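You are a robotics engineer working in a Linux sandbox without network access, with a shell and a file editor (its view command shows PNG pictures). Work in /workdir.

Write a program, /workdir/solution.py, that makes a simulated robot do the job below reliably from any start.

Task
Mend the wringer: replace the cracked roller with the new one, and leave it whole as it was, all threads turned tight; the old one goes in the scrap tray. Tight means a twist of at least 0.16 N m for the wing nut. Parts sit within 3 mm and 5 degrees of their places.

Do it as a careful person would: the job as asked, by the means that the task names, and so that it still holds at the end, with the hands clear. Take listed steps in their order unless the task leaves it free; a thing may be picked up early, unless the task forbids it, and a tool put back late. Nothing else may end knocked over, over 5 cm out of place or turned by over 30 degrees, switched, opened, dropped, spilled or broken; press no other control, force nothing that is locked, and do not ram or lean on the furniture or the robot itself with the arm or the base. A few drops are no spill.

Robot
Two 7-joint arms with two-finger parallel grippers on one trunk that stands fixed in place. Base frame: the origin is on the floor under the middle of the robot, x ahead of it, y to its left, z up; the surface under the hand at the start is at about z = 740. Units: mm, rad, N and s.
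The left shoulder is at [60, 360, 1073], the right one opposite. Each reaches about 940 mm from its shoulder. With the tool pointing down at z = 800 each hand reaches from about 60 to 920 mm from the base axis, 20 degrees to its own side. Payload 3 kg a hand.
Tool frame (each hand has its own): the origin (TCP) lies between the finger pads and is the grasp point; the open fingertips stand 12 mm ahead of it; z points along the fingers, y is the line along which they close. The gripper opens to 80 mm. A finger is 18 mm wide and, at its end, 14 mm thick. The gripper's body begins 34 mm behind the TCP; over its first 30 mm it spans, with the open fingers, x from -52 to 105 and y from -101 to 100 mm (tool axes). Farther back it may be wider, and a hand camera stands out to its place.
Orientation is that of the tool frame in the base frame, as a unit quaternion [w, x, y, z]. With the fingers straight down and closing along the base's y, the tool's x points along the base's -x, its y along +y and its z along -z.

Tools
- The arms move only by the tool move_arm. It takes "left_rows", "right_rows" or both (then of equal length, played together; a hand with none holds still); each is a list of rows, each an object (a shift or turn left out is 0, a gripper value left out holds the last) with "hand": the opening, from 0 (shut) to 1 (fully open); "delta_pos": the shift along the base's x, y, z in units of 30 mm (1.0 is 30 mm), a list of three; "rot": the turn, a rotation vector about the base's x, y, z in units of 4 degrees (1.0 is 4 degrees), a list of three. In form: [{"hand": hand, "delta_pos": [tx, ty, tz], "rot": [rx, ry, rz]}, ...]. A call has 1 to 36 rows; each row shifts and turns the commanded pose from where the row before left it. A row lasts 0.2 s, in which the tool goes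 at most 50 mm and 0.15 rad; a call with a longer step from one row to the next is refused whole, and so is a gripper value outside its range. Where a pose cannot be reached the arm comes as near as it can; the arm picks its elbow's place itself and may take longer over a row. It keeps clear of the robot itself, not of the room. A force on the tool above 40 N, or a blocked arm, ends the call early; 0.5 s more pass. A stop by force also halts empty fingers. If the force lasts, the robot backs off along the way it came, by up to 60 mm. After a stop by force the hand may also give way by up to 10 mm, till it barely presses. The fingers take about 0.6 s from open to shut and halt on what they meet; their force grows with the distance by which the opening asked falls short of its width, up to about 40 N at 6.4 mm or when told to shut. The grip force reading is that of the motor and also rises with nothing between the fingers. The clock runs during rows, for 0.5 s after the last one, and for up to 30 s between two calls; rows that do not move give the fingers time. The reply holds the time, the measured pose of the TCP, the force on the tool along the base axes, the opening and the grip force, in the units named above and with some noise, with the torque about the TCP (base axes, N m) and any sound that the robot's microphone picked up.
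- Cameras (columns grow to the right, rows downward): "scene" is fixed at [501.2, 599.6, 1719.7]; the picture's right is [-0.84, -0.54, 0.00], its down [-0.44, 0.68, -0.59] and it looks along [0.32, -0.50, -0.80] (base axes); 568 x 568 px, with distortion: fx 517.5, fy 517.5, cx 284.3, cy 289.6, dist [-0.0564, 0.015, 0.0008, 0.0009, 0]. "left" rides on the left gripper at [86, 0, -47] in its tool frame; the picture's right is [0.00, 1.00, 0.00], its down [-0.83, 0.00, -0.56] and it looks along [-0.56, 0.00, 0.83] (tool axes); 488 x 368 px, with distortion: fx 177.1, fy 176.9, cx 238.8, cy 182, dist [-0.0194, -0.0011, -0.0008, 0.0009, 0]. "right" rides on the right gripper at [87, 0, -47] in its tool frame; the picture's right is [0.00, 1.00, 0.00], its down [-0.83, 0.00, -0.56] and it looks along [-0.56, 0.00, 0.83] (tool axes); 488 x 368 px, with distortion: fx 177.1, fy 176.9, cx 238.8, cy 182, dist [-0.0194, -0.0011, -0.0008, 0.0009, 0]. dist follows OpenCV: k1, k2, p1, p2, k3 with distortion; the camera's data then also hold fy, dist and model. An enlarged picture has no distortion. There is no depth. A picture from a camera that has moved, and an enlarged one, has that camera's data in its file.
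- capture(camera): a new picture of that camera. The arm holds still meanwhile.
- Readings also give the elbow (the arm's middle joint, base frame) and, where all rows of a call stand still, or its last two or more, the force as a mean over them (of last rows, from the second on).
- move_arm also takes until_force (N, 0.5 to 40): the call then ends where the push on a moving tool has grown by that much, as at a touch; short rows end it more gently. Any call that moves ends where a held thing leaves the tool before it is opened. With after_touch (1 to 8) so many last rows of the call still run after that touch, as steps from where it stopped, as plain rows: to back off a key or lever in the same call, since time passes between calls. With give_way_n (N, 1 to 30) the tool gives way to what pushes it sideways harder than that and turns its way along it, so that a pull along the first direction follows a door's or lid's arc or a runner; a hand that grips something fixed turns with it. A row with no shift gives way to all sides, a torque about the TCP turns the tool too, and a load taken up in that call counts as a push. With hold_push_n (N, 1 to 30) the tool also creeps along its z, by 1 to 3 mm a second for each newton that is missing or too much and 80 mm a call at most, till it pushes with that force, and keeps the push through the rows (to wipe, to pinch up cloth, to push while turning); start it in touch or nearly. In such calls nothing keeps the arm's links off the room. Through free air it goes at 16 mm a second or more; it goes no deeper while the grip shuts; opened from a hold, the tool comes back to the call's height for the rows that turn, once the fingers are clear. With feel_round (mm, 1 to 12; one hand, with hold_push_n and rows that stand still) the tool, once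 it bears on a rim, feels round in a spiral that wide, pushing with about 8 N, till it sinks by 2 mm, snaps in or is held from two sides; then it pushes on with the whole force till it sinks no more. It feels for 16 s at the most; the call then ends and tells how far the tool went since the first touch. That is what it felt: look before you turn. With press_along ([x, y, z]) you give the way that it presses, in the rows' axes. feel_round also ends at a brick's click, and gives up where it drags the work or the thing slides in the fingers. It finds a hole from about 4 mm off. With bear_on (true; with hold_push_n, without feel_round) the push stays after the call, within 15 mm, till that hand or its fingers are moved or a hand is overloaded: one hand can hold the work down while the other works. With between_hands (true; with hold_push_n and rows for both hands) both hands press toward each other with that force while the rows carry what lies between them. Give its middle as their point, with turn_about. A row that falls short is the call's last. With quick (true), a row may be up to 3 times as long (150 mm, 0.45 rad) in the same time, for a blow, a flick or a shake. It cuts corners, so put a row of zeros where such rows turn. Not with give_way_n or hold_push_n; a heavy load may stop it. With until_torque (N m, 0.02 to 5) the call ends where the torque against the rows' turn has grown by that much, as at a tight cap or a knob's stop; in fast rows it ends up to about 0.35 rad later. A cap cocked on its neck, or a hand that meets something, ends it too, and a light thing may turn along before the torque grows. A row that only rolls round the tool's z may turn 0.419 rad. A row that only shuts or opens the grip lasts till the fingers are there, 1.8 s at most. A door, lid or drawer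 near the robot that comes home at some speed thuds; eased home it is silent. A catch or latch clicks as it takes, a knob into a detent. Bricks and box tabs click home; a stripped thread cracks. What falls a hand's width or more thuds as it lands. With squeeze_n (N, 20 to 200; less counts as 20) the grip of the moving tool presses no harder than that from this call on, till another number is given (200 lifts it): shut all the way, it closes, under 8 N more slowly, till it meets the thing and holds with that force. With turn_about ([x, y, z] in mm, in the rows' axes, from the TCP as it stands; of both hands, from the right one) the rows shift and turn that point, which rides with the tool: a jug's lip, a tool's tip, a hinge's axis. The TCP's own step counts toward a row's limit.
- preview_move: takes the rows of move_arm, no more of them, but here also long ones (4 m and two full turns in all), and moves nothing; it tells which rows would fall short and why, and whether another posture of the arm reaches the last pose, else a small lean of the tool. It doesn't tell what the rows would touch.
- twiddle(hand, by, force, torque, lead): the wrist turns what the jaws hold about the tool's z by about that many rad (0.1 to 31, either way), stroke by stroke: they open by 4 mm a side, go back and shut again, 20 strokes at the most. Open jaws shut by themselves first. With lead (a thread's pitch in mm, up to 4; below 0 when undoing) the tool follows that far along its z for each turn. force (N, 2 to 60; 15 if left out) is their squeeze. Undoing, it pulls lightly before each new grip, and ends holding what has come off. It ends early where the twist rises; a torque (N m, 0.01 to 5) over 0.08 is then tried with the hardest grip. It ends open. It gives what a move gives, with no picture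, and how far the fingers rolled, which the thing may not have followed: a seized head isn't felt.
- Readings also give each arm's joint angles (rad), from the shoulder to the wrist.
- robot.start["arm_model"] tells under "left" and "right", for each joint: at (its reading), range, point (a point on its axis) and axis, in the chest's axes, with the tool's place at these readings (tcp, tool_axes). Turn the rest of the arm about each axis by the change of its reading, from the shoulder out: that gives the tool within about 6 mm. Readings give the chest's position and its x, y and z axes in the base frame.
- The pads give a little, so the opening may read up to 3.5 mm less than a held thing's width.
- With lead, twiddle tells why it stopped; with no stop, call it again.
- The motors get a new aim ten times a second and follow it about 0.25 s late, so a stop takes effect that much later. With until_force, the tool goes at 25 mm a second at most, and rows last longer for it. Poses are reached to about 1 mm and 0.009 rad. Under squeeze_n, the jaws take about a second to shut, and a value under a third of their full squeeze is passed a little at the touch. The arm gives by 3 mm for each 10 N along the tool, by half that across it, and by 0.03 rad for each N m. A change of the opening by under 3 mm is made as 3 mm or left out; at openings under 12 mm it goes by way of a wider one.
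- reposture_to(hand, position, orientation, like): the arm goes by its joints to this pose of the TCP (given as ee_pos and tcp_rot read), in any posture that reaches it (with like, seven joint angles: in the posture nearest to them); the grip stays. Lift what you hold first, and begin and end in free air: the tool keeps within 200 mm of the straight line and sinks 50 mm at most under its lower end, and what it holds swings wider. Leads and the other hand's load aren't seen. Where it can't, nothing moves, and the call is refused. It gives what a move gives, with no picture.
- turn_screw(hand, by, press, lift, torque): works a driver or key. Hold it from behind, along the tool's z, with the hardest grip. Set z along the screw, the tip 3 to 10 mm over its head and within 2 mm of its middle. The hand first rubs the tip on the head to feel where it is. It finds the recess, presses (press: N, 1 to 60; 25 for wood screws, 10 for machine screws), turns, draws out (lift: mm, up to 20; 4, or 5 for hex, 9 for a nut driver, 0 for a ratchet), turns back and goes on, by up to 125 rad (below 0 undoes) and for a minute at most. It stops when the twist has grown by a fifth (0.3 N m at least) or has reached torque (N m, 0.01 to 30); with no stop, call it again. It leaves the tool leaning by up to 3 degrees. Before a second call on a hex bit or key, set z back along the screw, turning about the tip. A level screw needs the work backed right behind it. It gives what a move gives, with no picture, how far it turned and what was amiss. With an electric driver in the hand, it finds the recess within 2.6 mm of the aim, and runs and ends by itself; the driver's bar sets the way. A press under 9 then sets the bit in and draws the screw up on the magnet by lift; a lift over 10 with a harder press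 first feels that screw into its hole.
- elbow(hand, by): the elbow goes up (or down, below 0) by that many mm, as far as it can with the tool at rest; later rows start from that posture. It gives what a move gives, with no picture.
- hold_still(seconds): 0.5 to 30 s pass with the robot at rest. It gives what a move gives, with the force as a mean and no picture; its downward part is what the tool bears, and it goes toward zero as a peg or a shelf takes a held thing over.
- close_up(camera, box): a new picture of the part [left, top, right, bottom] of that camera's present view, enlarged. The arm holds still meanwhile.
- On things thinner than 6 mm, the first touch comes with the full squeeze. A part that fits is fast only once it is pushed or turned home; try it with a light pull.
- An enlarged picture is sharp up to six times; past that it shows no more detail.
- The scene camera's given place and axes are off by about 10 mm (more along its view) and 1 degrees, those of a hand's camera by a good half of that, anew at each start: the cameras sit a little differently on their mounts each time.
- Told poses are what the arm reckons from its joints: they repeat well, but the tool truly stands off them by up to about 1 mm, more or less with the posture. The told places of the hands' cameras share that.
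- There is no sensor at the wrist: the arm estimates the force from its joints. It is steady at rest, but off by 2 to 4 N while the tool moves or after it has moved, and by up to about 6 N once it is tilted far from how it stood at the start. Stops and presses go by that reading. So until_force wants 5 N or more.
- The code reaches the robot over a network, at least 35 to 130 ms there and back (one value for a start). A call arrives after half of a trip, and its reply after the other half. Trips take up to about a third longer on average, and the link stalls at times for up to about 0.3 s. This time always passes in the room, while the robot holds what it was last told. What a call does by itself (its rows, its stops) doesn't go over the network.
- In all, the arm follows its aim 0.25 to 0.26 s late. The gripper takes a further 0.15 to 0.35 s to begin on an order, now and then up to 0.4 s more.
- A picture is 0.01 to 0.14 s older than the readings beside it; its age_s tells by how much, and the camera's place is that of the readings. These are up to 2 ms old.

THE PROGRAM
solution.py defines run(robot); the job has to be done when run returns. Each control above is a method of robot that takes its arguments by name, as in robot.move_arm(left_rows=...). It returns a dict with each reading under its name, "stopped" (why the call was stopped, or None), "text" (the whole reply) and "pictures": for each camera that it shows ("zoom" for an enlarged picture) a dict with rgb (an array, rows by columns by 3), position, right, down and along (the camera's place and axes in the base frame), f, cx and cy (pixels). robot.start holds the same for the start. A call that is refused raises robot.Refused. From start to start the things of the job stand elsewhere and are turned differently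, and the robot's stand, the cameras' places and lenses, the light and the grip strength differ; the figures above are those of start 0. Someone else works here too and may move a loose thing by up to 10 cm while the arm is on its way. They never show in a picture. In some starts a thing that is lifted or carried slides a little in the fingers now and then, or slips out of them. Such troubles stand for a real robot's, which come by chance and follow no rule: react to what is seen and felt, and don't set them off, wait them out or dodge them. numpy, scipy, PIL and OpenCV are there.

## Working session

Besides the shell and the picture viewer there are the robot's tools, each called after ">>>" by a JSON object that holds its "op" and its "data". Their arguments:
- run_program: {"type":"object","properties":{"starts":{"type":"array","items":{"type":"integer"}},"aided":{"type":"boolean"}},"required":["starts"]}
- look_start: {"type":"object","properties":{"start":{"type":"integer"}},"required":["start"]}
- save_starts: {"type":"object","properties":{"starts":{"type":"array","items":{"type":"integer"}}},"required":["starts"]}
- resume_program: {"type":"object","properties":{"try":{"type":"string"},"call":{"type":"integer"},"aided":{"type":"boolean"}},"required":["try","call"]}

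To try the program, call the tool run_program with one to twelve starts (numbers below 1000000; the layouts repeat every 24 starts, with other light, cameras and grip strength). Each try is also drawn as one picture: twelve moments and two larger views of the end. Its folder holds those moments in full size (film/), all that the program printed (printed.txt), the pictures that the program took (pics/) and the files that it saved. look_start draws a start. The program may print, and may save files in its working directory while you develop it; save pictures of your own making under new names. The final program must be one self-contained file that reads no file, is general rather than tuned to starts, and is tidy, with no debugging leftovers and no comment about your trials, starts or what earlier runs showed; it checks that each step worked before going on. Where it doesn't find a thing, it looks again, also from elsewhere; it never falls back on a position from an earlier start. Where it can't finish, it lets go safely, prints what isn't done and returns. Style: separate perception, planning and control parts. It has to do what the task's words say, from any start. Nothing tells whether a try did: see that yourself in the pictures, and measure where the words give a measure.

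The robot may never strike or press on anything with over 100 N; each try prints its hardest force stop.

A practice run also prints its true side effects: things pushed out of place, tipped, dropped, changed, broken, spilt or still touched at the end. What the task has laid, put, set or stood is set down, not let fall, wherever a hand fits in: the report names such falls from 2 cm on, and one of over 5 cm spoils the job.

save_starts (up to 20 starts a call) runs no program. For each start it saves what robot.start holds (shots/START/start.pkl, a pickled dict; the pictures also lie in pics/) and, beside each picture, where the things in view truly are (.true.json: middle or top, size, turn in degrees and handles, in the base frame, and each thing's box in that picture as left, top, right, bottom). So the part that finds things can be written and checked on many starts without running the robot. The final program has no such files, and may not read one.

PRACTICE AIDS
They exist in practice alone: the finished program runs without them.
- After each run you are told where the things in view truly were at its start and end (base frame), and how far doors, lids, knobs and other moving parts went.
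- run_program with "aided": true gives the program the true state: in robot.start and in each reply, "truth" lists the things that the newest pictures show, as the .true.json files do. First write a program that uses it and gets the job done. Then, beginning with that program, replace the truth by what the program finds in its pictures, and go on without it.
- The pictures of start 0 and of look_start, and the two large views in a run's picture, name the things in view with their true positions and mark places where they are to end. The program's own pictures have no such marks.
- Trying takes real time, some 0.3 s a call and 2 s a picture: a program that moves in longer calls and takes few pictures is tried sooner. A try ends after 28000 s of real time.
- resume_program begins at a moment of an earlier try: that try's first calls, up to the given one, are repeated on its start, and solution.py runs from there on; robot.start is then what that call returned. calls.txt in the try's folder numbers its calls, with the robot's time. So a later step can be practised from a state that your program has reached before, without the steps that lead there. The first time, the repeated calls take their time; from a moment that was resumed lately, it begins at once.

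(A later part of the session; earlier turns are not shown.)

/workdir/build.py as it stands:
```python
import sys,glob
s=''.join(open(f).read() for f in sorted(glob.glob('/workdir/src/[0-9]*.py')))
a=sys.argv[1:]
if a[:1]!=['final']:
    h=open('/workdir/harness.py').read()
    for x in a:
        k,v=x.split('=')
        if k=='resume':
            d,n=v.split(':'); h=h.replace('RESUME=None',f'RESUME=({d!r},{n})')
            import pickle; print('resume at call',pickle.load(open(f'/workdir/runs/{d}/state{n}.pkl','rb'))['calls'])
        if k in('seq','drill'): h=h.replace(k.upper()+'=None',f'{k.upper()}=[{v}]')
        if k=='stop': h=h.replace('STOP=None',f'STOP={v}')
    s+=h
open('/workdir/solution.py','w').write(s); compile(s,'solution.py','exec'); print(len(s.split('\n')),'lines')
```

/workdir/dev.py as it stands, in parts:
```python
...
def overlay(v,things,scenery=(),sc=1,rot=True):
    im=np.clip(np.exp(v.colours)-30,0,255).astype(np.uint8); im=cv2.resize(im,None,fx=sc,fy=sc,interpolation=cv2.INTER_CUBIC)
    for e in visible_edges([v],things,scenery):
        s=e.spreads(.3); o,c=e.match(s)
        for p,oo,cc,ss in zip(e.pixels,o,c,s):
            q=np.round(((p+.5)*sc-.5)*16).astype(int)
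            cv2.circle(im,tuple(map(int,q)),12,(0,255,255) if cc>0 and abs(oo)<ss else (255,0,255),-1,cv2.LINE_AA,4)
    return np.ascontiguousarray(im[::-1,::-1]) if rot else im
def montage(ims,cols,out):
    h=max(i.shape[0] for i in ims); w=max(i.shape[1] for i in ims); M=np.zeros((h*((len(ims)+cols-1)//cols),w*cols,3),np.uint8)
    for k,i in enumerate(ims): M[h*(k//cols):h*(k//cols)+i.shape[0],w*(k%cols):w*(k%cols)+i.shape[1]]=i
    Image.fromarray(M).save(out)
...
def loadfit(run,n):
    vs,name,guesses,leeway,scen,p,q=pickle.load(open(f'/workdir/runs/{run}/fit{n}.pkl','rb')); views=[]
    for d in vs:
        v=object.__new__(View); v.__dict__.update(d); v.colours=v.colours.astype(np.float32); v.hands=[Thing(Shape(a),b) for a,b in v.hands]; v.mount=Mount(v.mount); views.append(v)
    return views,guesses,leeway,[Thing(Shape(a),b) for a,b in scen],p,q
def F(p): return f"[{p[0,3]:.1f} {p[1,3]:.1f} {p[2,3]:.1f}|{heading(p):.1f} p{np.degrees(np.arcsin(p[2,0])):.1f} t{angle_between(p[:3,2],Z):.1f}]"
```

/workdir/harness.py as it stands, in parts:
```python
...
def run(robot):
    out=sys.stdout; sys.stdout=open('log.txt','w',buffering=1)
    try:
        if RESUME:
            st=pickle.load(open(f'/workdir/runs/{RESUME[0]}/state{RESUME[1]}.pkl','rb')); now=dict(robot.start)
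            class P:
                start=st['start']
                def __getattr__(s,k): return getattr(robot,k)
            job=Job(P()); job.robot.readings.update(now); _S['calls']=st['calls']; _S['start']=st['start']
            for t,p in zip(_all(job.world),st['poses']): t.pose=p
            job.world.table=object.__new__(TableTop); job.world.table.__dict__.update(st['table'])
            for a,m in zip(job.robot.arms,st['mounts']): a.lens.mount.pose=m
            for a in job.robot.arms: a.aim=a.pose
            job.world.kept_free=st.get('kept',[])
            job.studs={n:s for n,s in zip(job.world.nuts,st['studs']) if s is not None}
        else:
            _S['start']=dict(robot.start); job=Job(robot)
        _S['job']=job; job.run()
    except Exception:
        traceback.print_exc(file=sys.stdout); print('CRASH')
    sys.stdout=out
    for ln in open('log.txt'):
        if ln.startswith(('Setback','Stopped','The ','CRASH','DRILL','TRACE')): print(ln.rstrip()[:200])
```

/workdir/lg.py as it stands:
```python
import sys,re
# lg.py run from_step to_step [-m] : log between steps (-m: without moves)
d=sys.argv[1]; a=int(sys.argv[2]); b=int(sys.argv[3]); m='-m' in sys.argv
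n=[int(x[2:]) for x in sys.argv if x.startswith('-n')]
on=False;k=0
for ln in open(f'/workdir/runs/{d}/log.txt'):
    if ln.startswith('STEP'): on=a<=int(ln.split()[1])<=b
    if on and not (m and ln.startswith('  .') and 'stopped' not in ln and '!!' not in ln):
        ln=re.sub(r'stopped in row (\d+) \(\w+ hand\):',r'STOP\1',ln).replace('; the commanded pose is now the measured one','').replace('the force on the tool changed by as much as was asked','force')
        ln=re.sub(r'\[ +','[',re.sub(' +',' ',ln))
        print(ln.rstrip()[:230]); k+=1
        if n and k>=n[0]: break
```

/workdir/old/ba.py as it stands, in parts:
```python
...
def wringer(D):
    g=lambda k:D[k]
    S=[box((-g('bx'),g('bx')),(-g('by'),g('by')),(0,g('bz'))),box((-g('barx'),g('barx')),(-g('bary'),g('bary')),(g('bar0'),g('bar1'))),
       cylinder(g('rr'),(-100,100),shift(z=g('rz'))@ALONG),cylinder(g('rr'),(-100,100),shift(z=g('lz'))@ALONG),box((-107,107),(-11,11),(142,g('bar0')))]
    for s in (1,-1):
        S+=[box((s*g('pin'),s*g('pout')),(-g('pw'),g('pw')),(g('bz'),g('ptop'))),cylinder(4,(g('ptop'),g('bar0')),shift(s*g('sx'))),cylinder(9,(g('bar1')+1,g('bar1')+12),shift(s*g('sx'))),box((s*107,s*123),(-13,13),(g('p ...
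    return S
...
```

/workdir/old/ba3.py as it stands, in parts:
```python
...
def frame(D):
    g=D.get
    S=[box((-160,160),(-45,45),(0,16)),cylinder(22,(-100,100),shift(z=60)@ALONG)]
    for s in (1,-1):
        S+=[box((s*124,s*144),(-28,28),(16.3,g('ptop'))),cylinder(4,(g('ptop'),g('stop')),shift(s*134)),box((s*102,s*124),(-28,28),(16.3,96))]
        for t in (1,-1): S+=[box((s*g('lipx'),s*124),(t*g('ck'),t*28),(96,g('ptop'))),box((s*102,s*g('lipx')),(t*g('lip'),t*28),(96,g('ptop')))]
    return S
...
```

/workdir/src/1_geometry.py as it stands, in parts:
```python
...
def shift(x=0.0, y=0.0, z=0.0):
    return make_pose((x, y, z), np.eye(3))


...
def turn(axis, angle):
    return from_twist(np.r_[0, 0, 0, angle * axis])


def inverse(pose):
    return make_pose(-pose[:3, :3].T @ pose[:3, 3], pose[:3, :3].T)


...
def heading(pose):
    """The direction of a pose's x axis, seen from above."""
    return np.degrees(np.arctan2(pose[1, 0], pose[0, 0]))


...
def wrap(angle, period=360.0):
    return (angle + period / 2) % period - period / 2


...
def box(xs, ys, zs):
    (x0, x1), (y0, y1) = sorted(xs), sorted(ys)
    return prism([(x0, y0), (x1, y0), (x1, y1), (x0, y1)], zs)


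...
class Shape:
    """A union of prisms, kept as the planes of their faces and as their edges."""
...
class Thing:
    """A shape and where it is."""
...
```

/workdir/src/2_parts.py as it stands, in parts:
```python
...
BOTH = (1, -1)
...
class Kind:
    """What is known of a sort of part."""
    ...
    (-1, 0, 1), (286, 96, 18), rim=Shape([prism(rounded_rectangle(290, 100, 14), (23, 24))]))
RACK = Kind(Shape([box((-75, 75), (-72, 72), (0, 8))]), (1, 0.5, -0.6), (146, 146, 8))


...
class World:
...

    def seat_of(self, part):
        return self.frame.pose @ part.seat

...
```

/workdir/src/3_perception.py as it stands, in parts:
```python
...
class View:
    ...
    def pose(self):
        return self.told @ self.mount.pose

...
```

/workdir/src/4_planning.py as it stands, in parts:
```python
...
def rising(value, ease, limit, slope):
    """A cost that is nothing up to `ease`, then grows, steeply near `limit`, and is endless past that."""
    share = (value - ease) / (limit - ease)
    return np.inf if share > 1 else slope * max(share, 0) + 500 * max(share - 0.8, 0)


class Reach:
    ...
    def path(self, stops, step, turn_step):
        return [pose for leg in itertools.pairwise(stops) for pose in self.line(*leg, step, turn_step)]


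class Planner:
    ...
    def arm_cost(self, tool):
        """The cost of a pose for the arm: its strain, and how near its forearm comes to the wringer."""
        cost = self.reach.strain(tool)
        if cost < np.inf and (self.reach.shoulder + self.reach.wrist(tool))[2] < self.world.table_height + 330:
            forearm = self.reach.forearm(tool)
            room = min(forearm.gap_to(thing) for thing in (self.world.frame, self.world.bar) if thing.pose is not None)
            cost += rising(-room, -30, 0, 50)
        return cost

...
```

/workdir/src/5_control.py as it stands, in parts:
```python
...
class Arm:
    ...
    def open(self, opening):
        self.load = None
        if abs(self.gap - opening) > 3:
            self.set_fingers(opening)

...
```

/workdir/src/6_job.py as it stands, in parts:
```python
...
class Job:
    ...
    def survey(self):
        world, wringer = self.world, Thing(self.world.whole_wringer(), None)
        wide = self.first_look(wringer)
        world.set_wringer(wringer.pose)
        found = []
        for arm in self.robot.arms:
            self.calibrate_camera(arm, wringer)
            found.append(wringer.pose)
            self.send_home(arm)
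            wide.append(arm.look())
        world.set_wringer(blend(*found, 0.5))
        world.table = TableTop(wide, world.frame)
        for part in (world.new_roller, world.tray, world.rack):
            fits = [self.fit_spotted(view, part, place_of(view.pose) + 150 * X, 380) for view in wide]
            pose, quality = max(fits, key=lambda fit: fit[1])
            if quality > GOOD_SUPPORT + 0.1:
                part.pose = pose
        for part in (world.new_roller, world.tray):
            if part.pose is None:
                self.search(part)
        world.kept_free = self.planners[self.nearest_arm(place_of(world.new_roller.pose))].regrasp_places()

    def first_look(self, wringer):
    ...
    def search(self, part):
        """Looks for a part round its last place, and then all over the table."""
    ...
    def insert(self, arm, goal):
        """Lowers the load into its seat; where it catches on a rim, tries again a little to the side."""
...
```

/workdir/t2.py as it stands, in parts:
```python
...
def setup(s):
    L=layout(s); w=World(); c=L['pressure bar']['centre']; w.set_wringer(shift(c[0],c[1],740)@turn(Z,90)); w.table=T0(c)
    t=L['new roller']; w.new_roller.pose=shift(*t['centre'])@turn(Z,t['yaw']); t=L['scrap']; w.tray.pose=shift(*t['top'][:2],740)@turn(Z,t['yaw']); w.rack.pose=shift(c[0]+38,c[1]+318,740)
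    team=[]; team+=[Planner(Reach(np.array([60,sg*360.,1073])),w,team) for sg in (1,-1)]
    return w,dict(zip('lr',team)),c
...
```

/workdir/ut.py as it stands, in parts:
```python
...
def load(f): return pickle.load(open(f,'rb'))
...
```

>>> {"op": "resume_program", "data": {"try": "037_start104", "call": 259}}

```text
start 104: the program ran to its end; ended at 551 s after 58 calls; force stops 0; side effects: none; picture: runs/040_start104/film.png
truly, at the start (base frame, mm): new roller middle [838.0, 200.0, 762.0], turned 1.0 degrees; bearing yoke middle [720.0, 0.0, 875.0], turned -90.0 degrees; pressure bar middle [720.0, 0.0, 906.0], turned -90.0 degrees; wing nut middle [720.0, 134.0, 926.0], turned -90.0 degrees; wing nut middle [720.0, -134.0, 926.0], turned -90.0 degrees; cracked roller middle [720.0, 0.0, 844.0], turned -90.0 degrees; scrap top [689.0, -325.0, 744.0], turned 11.0 degrees
truly, at the end (base frame, mm): new roller middle [719.0, -1.0, 844.0], turned 90.0 degrees; bearing yoke middle [724.0, 543.0, 763.0], turned 15.0 degrees; pressure bar middle [785.0, -501.0, 748.0], turned -150.0 degrees; wing nut middle [615.0, 209.0, 751.0], turned 105.0 degrees; wing nut middle [614.0, -189.0, 751.0], turned 0.0 degrees; cracked roller middle [689.0, -325.0, 766.0], turned -169.0 degrees; scrap top [689.0, -325.0, 744.0], turned 11.0 degrees; wringer crank middle [720.0, -18.0, 797.0], turned to -0.0 degrees (shut 0.0, open 360.0); scrap tray middle [689.0, -325.0, 752.0], turned 11.0 degrees
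truly, parts that move: wringer crank turns from 0 (shut) to 360 (open) degrees: -0 at the start, -0 to -0 on the way, -0 at the end
Setback (fit the new roller): the fingers met something beside the new roller.
Setback (fit the new roller): the fingers met something beside the new roller.
The wringer is mended.
```

```bash
cd /workdir; python3 lg.py 040_start104 6 6 | cut -c1-150 | head -12; python3 build.py resume=037_start102:7 stop=8
```

```text
STEP 6 fit the new roller call 259 t=464.1
 .260 t468 r n11 [560. -399.4 1090.4] y-0.0 F[1.5 0.1 -1.2] Tz-0.01 g56.4 j7=-0.07
 .261 t470 l n1 [559.5 400.2 1089.2] y0.2 F[-0.1 -0.1 -1.9] Tz0.03 g66.0 j7=-0.08
 .262 t473 l n13 [824.1 214.3 835.1] y0.5 F[1.1 0.9 0. ] Tz0.00 g66.0 j7=0.14
 fit1 confirm roller q=0.99 [835.6 200.2 762.9|0.8 p-0.1 r-12.0] from [836.5 197.8 759.8|0.5 p0.0 r-12.0] n2 0.2s
 .264 t475 l n4 [823.5 208.4 801.3] y0.5 F[1.2 0.4 0. ] Tz0.05 g66.0 j7=0.13
 .265 t478 l n14 [824.2 203.5 779.2] y1.0 F[0.8 -0.3 -0.3] Tz0.28 g66.0 j7=0.15 STOP13 force; the commanded pose now lies on the row's line, as far al
Setback (fit the new roller): the fingers met something beside the new roller.
 .266 t479 l n5 [823.7 212.9 823.4] y1.0 F[0.6 0.5 -0.7] Tz0.03 g66.0 j7=0.14
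 preview ['stopped', 'every row is in reach', 'pictures'] every row is in reach
 .268 t482 l n8 [759.5 196.5 980.5] y0.0 F[0.6 -0.4 0.7] Tz0.10 g66.0 j7=0.27
 fit2 sightings roller q=0.98 [835.8 199.5 764.2|0.8 p-0.8 r0.2] from [847.6 200.2 761.6|0.0 p0.0 r0.0] n1 0.1s
resume at call 290
2214 lines
```

>>> {"op": "resume_program", "data": {"try": "037_start102", "call": 290}}

```text
start 102: the program ran to its end; ended at 774 s after 148 calls; force stops 0; side effects: none; picture: runs/041_start102/film.png
truly, at the start (base frame, mm): new roller middle [737.0, 338.0, 770.0], turned 8.0 degrees; bearing yoke middle [770.0, 50.0, 875.0], turned -90.0 degrees; pressure bar middle [770.0, 50.0, 906.0], turned -90.0 degrees; wing nut middle [770.0, 184.0, 926.0], turned -90.0 degrees; wing nut middle [770.0, -84.0, 926.0], turned -90.0 degrees; cracked roller middle [770.0, 50.0, 844.0], turned -90.0 degrees; scrap top [815.0, -291.0, 744.0], turned -5.0 degrees
truly, at the end (base frame, mm): new roller middle [770.0, 49.0, 844.0], turned -90.0 degrees; bearing yoke middle [770.0, 49.0, 875.0], turned -90.0 degrees; pressure bar middle [617.0, 66.0, 748.0], turned -90.0 degrees; wing nut middle [771.0, 508.0, 751.0], turned -150.0 degrees; wing nut middle [663.0, -152.0, 751.0], turned 0.0 degrees; cracked roller middle [813.0, -291.0, 766.0], turned -5.0 degrees; wringer crank middle [770.0, 32.0, 797.0], turned to -0.3 degrees (shut 0.0, open 360.0); scrap tray middle [815.0, -291.0, 752.0], turned -5.0 degrees
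truly, parts that move: wringer crank turns from 0 (shut) to 360 (open) degrees: 0 at the start, -0.3 to 0 on the way, -0.3 at the end
solution.py:2106: RuntimeWarning: invalid value encountered in arcsin
  def _f(p): return f"[{p[0,3]:.1f} {p[1,3]:.1f} {p[2,3]:.1f}|{heading(p):.1f} p{np.degrees(np.arcsin(p[2,0])):.1f} r{np.degrees(np.arcsin(p[2,1])):.1f}]"
Setback (fit the bearing yoke): the bearing yoke slipped out of the fingers.
Setback (fit the bearing yoke): the bearing yoke slipped out of the fingers.
The wringer is mended.
```

```bash
cd /workdir; python3 lg.py 040_start104 6 6 | cut -c1-150 | sed -n 12,44p; python3 lg.py 041_start102 7 7 -m | grep -v sightings | cut -c1-150
```

```text
 fit2 sightings roller q=0.98 [835.8 199.5 764.2|0.8 p-0.8 r0.2] from [847.6 200.2 761.6|0.0 p0.0 r0.0] n1 0.1s
 fit3 sightings roller q=0.25 [1134.7 104.4 758.3|3.0 p6.9 r0.3] from [1147.6 96.2 761.6|14.4 p0.0 r0.0] n1 0.1s
 fit4 sightings roller q=0.57 [1029.5 232.5 762.2|109.2 p-0.2 r0.2] from [1023.6 216.2 761.6|108.3 p0.0 r0.0] n1 0.1s
 fit5 sightings roller q=0.45 [1101.3 59.8 761.3|117.4 p7.0 r1.1] from [1095.6 64.2 761.6|137.2 p0.0 r0.0] n1 0.1s
 .275 t486 l n13 [806.5 268.1 955.5] y-70.2 F[-1. 0.1 -0.6] Tz0.07 g66.0 j7=-0.97
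 fit6 <genexpr> roller q=0.89 [836.8 199.9 761.5|0.9 p-0.0 r-8.0] from [835.8 199.5 764.2|0.8 p-0.8 r0.2] n1 0.1s
 .277 t492 l n13 [824.3 207.6 837.7] y0.8 F[-0.4 -0.9 -0.4] Tz0.20 g66.0 j7=0.20
 fit7 confirm roller q=0.98 [836.7 200.2 762.8|0.7 p-0.3 r-6.0] from [836.8 199.9 761.6|0.9 p-0.0 r-6.0] n2 0.2s
 .279 t493 l n4 [824.9 204. 801.6] y0.8 F[-0.5 -0.8 -0.3] Tz0.16 g66.0 j7=0.20
 .280 t496 l n13 [824.9 200.2 774.6] y0.8 F[-0.2 -0.8 0.2] Tz0.08 g66.0 j7=0.20 STOP13 force; the commanded pose now lies on the row's line, as far al
Setback (fit the new roller): the fingers met something beside the new roller.
 .281 t498 l n5 [824.6 206.1 818.7] y0.8 F[-0.3 -0.2 -0.8] Tz0.09 g66.0 j7=0.20
 .283 t500 l n8 [760.7 196.4 981. ] y-0.2 F[-0.6 -0.1 -0.4] Tz0.14 g66.0 j7=0.26
 fit8 sightings roller q=0.99 [835.7 200.0 764.2|0.8 p-0.7 r0.1] from [848.7 200.2 761.6|0.0 p0.0 r0.0] n1 0.1s
 fit9 sightings roller q=0.25 [1132.2 104.7 757.7|2.4 p5.7 r0.2] from [1148.7 96.2 761.6|14.4 p0.0 r0.0] n1 0.1s
 fit10 sightings roller q=0.51 [1107.3 60.4 756.3|113.5 p3.8 r0.4] from [1096.7 64.2 761.6|129.9 p0.0 r0.0] n1 0.1s
 fit11 sightings roller q=0.26 [1046.3 170.4 761.0|86.8 p0.1 r0.0] from [1044.7 172.2 761.6|86.6 p0.0 r0.0] n1 0.1s
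 .290 t505 l n13 [807.1 270.2 955.9] y-70.1 F[0.2 -0.7 -0.9] Tz0.00 g66.0 j7=-0.98
 fit12 <genexpr> roller q=0.91 [836.6 200.0 762.2|0.8 p-0.1 r-0.8] from [835.7 200.0 764.2|0.8 p-0.7 r0.1] n1 0.1s
 .292 t511 l n19 [841.2 223.3 834.2] y-179.1 F[1.8 0.2 0.1] Tz0.08 g66.0 j7=-2.86
 fit13 confirm roller q=0.99 [838.7 200.9 763.1|0.9 p0.3 r-18.0] from [836.6 200.0 761.7|0.8 p-0.1 r-18.0] n2 0.2s
 .294 t513 l n4 [846.9 213.2 800.5] y-179.1 F[0.5 1.1 0.3] Tz0.18 g66.0 j7=-2.87
 .295 t516 l n14 [850.2 202.7 769.7] y-179.3 F[0.8 0.7 -0.3] Tz0.12 g66.0 j7=-2.88
 .296 t518 l n1 [850.2 202.8 769.6] y-179.3 F[0.9 0.8 0. ] Tz0.10 g43.2 j7=-2.88
 .297 t521 l n12 [850.6 202.5 794.4] y-179.3 F[1.7 0.2 -4.9] Tz-0.05 g43.2 j7=-2.86
 fit14 inspect_grip roller q=0.97 [838.3 200.2 787.7|0.8 p0.1 r-18.1] from [838.3 200.2 788.2|0.9 p0.3 r-18.1] n5 0.5s
 .299 t528 l n25 [718.9 11.2 925.9] y-90.6 F[-1.1 -1.4 -5. ] Tz-0.09 g43.2 j7=-0.89
 fit15 inspect_grip roller q=0.97 [718.0 -0.7 918.6|89.4 p-0.4 r0.1] from [718.1 -0.7 919.2|89.5 p-0.1 r0.1] n5 0.5s
 .301 t530 l n2 [718.9 11.2 926.4] y-90.2 F[-0.9 -1.7 -5. ] Tz-0.06 g43.2 j7=-0.89
 .303 t534 r n17 [715.6 -174.3 1005.1] y84.9 F[-0.7 0.1 0.3] Tz0.05 g56.4 j7=-1.37
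 .306 t537 r n12 [590.6 -173. 1053. ] y24.8 F[-0.3 -0.4 0.4] Tz-0.02 g56.4 j7=-0.16
 fit16 sight roller q=0.83 [718.3 -0.9 918.6|89.8 p-0.3 r0.2] from [718.9 -0.3 919.8|89.9 p0.0 r0.1] n1 0.1s
 .308 t538 l n2 [720.2 11.6 914. ] y-90.2 F[-0.1 -2.3 -4.4] Tz-0.02 g43.2 j7=-0.88
STEP 7 fit the bearing yoke call 290 t=512.5
 fit1 confirm yoke q=0.98 [782.9 580.5 762.7|149.8 p0.4 r-0.0] from [783.0 580.9 762.6|149.8 p0.2 r-0.0] n1 0.1s
 fit2 inspect_grip yoke q=0.98 [781.3 580.6 786.1|149.5 p0.2 r-0.1] from [782.9 580.0 787.0|149.7 p0.1 r0.0] n5 0.4s
 .300 t535 l n36 [714.9 527.3 834.7] y-70.5 F[2.2 2. 1.9] Tz0.11 g0.0 j7=-1.26 STOP8 the held thing left the tool
Setback (fit the bearing yoke): the bearing yoke slipped out of the fingers.
 preview ['stopped', 'every row is in reach', 'pictures'] every row is in reach
 fit15 <genexpr> yoke q=0.92 [711.0 523.6 760.6|-37.2 p4.4 r85.5] from [711.4 525.0 754.4|-35.9 p-2.4 r87.6] n1 0.1s
 fit16 confirm yoke q=0.92 [711.3 525.3 760.6|-37.1 p4.2 r85.8] from [711.0 523.6 761.8|-37.2 p4.4 r85.6] n1 0.1s
 fit17 inspect_grip yoke q=0.90 [712.5 526.5 784.2|-36.9 p4.2 r83.6] from [711.4 525.3 785.7|-37.1 p4.1 r85.8] n5 0.4s
 fit18 inspect_grip yoke q=0.91 [795.2 578.9 795.7|149.7 p-0.4 r11.7] from [795.7 579.5 794.9|149.8 p0.0 r12.3] n5 0.4s
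 .325 t584 l n16 [690.6 628.1 760.4] y-120.1 F[0.8 -3.2 2.7] Tz0.20 g15.6 j7=-0.73 STOP14 force; the commanded pose now lies on the row's line, as far
 fit31 <genexpr> yoke q=0.86 [793.2 575.5 761.4|149.0 p0.2 r-0.2] from [793.4 575.6 761.3|148.9 p-0.2 r-0.6] n1 0.1s
 fit32 confirm yoke q=0.98 [793.4 576.0 762.7|148.9 p0.4 r-0.1] from [793.2 575.5 762.8|149.0 p0.2 r0.0] n1 0.1s
 fit33 inspect_grip yoke q=0.96 [792.1 576.6 785.3|148.8 p0.6 r-0.1] from [793.5 576.2 787.0|148.9 p0.3 r-0.0] n5 0.3s
 .347 t620 l n36 [680.7 232.3 904.1] y-90.3 F[-1.1 -0.5 0.6] Tz-0.07 g0.0 j7=-1.17 STOP22 the held thing left the tool !!heard: thud
Setback (fit the bearing yoke): the bearing yoke slipped out of the fingers.
 fit50 <genexpr> yoke q=0.95 [722.0 243.6 766.4|65.2 p-3.0 r86.4] from [726.0 241.0 758.9|64.6 p-4.2 r85.4] n1 0.1s
 fit51 confirm yoke q=0.94 [722.1 244.5 765.9|65.4 p-2.8 r86.3] from [722.0 243.6 766.4|65.2 p-3.0 r86.4] n1 0.1s
 fit52 inspect_grip yoke q=0.94 [722.6 244.3 811.6|65.8 p-2.9 r85.8] from [721.8 244.7 811.5|65.5 p-3.1 r86.1] n5 0.4s
 fit53 inspect_grip yoke q=0.97 [830.4 566.6 782.5|-29.7 p-0.1 r88.6] from [831.6 568.7 783.0|-30.1 p0.1 r89.9] n5 0.3s
 .372 t670 l n15 [741.1 641.4 753.7] y-120.5 F[1.3 -2.7 1.7] Tz0.12 g16.0 j7=-2.33 STOP14 force; the commanded pose now lies on the row's line, as far
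 fit66 <genexpr> yoke q=0.92 [832.3 569.7 751.6|-30.7 p0.0 r89.7] from [832.2 569.8 751.9|-30.6 p-0.0 r90.0] n1 0.1s
 fit67 confirm yoke q=0.74 [832.7 571.0 751.4|-30.8 p0.1 r89.5] from [832.3 569.7 752.5|-30.7 p0.0 r90.0] n1 0.1s
 fit68 inspect_grip yoke q=0.97 [831.6 571.2 774.0|-30.3 p-0.4 r85.0] from [831.7 571.4 774.7|-30.7 p-0.2 r89.4] n5 0.4s
 fit69 inspect_grip yoke q=0.93 [772.0 580.5 793.7|-0.3 p-1.0 r5.5] from [772.0 581.6 793.8|-0.1 p-0.2 r10.9] n5 0.4s
 .397 t713 l n15 [657.6 594.6 761.4] y89.6 F[-1.2 -0.6 3.2] Tz0.02 g15.6 j7=0.69 STOP14 force; the commanded pose now lies on the row's line, as far a
 fit82 <genexpr> yoke q=0.96 [771.7 583.9 761.7|-0.3 p-0.1 r-0.4] from [771.5 584.0 762.5|-0.4 p-0.3 r0.1] n1 0.1s
 fit83 confirm yoke q=0.96 [771.6 584.4 762.4|-0.4 p-0.3 r0.1] from [771.7 583.9 762.7|-0.3 p-0.1 r0.0] n1 0.1s
 fit84 inspect_grip yoke q=0.97 [769.5 584.1 786.6|-0.2 p0.2 r0.1] from [771.1 584.4 787.3|-0.4 p-0.3 r0.1] n5 0.3s
 fit85 inspect_grip yoke q=0.93 [769.5 49.5 919.2|-90.3 p0.3 r0.0] from [769.7 47.9 919.6|-90.3 p0.1 r-0.1] n5 0.3s
 fit86 sight yoke q=0.88 [770.4 48.7 920.3|-90.3 p0.0 r-0.2] from [770.3 49.2 919.5|-90.3 p-0.1 r-0.3] n1 0.1s
 .430 t766 l n16 [770. 50. 888.] y-89.7 F[-0.1 -0.6 1.9] Tz-0.13 g21.8 j7=-0.98 STOP15 force; the commanded pose now lies on the row's line, as far al
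 fit87 sight yoke q=0.85 [771.4 49.1 874.6|-90.2 p0.0 r-0.2] from [770.0 49.4 874.7|-89.8 p-0.1 r-0.2] n1 0.2s
 done [771.4 49.1 874.6|-90.2 p0.0 r-0.2] truth []
The wringer is mended.
```

```bash
cd /workdir; cat > /tmp/g.py <<'E'
exec(open('/workdir/dev.py').read())
ims=[]
for run,n in (('040_start104',2),('040_start104',6),('037_start102',86),('037_start102',88)):
    views,g,lee,scen,p,q=loadfit(run,n)
    st=pickle.load(open(f'runs/037_{run[4:]}/state6.pkl','rb')); rack=st['poses'][8]; print(F(rack),F(st['poses'][0]))
    v=views[-1]
    ims.append(overlay(v,[Thing(RACK.shape,rack)],[],sc=2))
montage(ims,2,'/workdir/v/a.png')
for d in sorted(glob.glob('runs/037_*')):
    st=pickle.load(open(d+'/state1.pkl','rb')); r=st['poses'][8]
    print(d, None if r is None else F(inverse(st['poses'][0])@r), F(inverse(st['poses'][0])@st['poses'][6]))
E
python3 /tmp/g.py
```

```text
[758.7 321.9 739.3|-0.1 p0.1 t0.1] [719.4 -0.4 739.6|89.9 p-0.0 t0.1]
[758.7 321.9 739.3|-0.1 p0.1 t0.1] [719.4 -0.4 739.6|89.9 p-0.0 t0.1]
[807.2 365.4 740.9|0.4 p0.2 t0.6] [769.8 49.3 739.5|89.8 p0.0 t0.0]
[807.2 365.4 740.9|0.4 p0.2 t0.6] [769.8 49.3 739.5|89.8 p0.0 t0.0]
runs/037_start100 [319.6 -35.5 0.8|-87.9 p-0.1 t0.7] [334.7 -80.9 21.5|76.5 p-1.0 t1.1]
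runs/037_start101 [319.2 -38.0 0.2|-0.0 p2.5 t2.7] [292.2 -106.3 21.7|66.8 p-1.7 t1.7]
runs/037_start102 [316.2 -36.4 1.4|-89.4 p0.2 t0.6] [287.0 32.7 21.3|-82.5 p1.5 t1.5]
runs/037_start103 [320.5 -37.1 2.2|-89.8 p-0.8 t1.6] [226.6 86.7 21.7|70.9 p-0.3 t0.3]
runs/037_start104 [322.3 -38.7 -0.0|-89.9 p0.1 t0.1] [198.4 -116.6 20.5|-89.4 p0.1 t0.1]
runs/037_start105 [314.5 -38.5 0.4|-89.8 p0.0 t0.1] [330.2 7.9 23.0|-69.4 p1.6 t1.6]
runs/037_start106 [316.1 -36.4 1.6|-89.9 p-0.5 t0.5] [353.8 75.5 21.9|-12.1 p-1.1 t1.1]
runs/037_start107 [319.6 -36.9 1.7|0.4 p0.8 t1.9] [330.9 94.9 21.8|17.2 p0.1 t0.1]
runs/037_start96 [323.1 -38.8 -0.4|-90.4 p-0.0 t0.1] [299.9 92.9 23.4|-52.4 p2.2 t2.2]
runs/037_start97 [320.8 -38.2 1.4|-89.9 p-0.8 t0.8] [208.2 126.3 22.4|-16.8 p0.2 t0.2]
runs/037_start98 [316.2 -39.4 -0.5|-89.4 p0.4 t0.4] [351.6 195.0 22.4|4.9 p1.2 t1.2]
runs/037_start99 [322.7 -38.1 0.0|-89.6 p0.2 t0.2] [192.8 21.2 22.2|-80.1 p0.5 t0.6]
```

View /workdir/v/a.png

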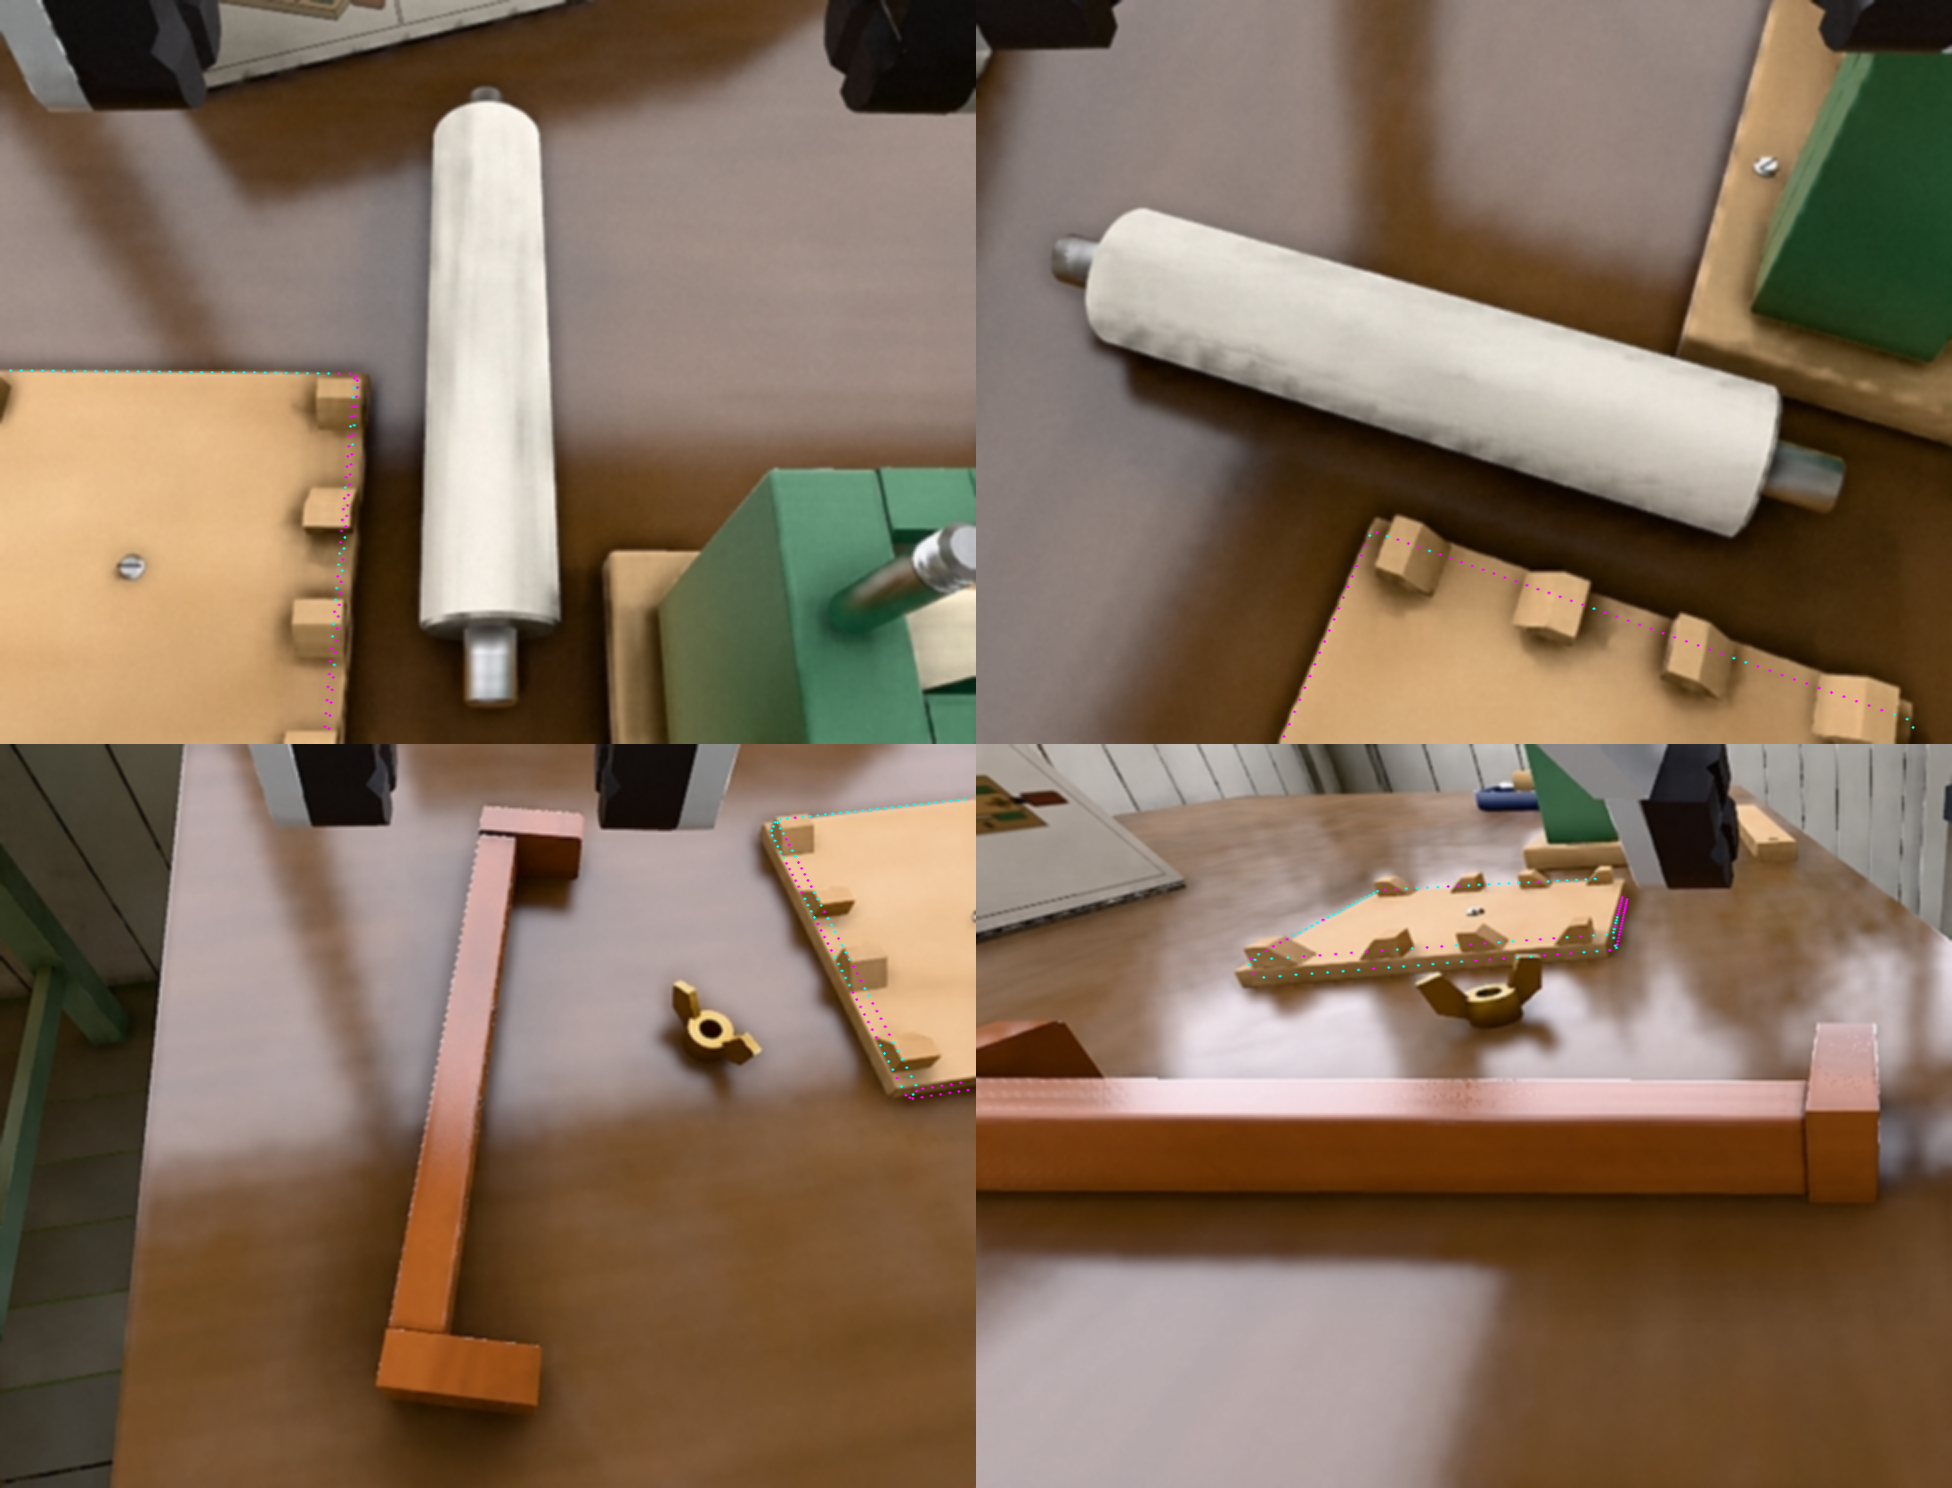

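```bash
cd /workdir; python3 - <<'E'
import sys; sys.path.insert(0,'/workdir'); from ed import *
sub('4','cost += rising(-room, -30, 0, 50)','cost += rising(-room, -28, 0, 25)')
sub('2','''RACK = Kind(Shape([box((-75, 75), (-72, 72), (0, 8))]), (1, 0.5, -0.6), (146, 146, 8))
''','''BOARD = box((-75.5, 75.5), (-75.5, 75.5), (0, 8))
RACK = Kind(
    Shape([BOARD] + [box((end * 60, end * 76), (-75, 75), (8.3, 18.5)) for end in BOTH]),
    (1, 0.5, -0.6), (148, 148, 8), rim=Shape([BOARD]))
''')
sub('6','''        for part in (world.new_roller, world.tray):
            if part.pose is None:
                self.search(part)
''','''        for part in (world.new_roller, world.tray):
            if part.pose is None:
                self.search(part)
        world.square_rack()
''')
sub('2','''    def seat_of(self, part):''','''    def square_rack(self):
        """Settles which way round the square rack stands: its rows of chocks run across the wringer."""
        if self.rack.pose is not None:
            angle = heading(self.frame.pose) + wrap(heading(self.rack.pose) - heading(self.frame.pose), 90)
            self.rack.pose = shift(*self.rack.pose[:2, 3], self.table_height) @ turn(Z, angle)

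    def seat_of(self, part):''')
sub('t2.py','w.rack.pose=shift(c[0]+38,c[1]+318,740)','w.rack.pose=shift(c[0]+38,c[1]+318.5,740); w.square_rack()')
sub('harness.py',"            job.world.kept_free=","            job.world.square_rack(); job.world.kept_free=")
sub('harness.py',"p{np.degrees(np.arcsin(p[2,0])):.1f} r{np.degrees(np.arcsin(p[2,1])):.1f}]","p{np.degrees(np.arcsin(np.clip(p[2,0],-1,1))):.1f} r{np.degrees(np.arcsin(np.clip(p[2,1],-1,1))):.1f}]")
E
(python3 t2.py 0 1 2 3 4 5 6 7 8 9 10 11 > /tmp/t2a.txt 2>&1 & python3 t2.py 12 13 14 15 16 17 18 19 20 21 22 23 > /tmp/t2b.txt 2>&1; wait); cat /tmp/t2a.txt /tmp/t2b.txt | sed 's/K\[[^|]*|/|/'; python3 build.py
```

```text
0 | r36[o12 t12] l20[o12 t0] l22[o1 t6] r26[o-11 t6] l0 r0  33s
1 | r20[o12 t0] l9[o12 t0] l0 r0 l0 r0  34s
2 | r31[o12 t24] l13[o12 t0] l9 l11 l0 r6  23s
3 | r115[o-12 t0] l302[o-72 t6]~[-98. -17.]l7[o12 t0] l0 r0 l0 r0  35s
4 | r85[o23 t19] l51[o-12 t0] l22[o1 t6] r26[o-11 t6] l0 r0  22s
5 | r15[o12 t6] l25[o0 t0] l0 l0 l0 r0  24s
6 | r37[o12 t24] l24[o12 t6] l9 l11 l0 r6  40s
7 | r22[o12 t0] l15[o12 t0] r0 r0 l0 r0  22s
8 | r7[o12 t0] l71[o-12 t13] l0 r0 l0 r0  23s
9 | r20[o24 t0] l23[o12 t0] r0 r0 l0 r0  35s
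10 | r31[o12 t24] l19[o12 t0] l9 l11 l0 r6  25s
11 | r7[o12 t0] l13[o12 t0] l0 r0 l0 r0  41s
12 | r51[o12 t24] l43[o12 t18] l9 l11 l0 r6  26s
13 | r26[o12 t18] l10[o12 t0] l0 l0 l0 r0  40s
14 | r7[o12 t0] r70[o22 t13] r0 r0 l0 r0  20s
15 | r26[o12 t6] l7[o12 t0] l0 r12 l0 r0  20s
16 | r7[o12 t0] l21[o12 t0] r0 r0 l0 r0  15s
17 | r24[o24 t0] r28[o23 t6] r0 r0 l0 r0  21s
18 | r7[o12 t0] l15[o12 t0] r0 r0 l0 r0  21s
19 | r13[o12 t6] l31[o12 t0] r9 r14[o1 t6] l6 r0  41s
20 | r14[o12 t0] l26[o12 t0] r0 r0 l0 r0  41s
21 | r7[o12 t0] l305[o-72 t6]~[-93. -37.]r9[o12 t0] r0 r0 l0 r0  33s
22 | r7[o12 t0] l27[o12 t6] l10 r0 l0 r0  18s
23 | r7[o12 t0] l23[o12 t0] r0 r0 l0 r0  20s
2224 lines
```

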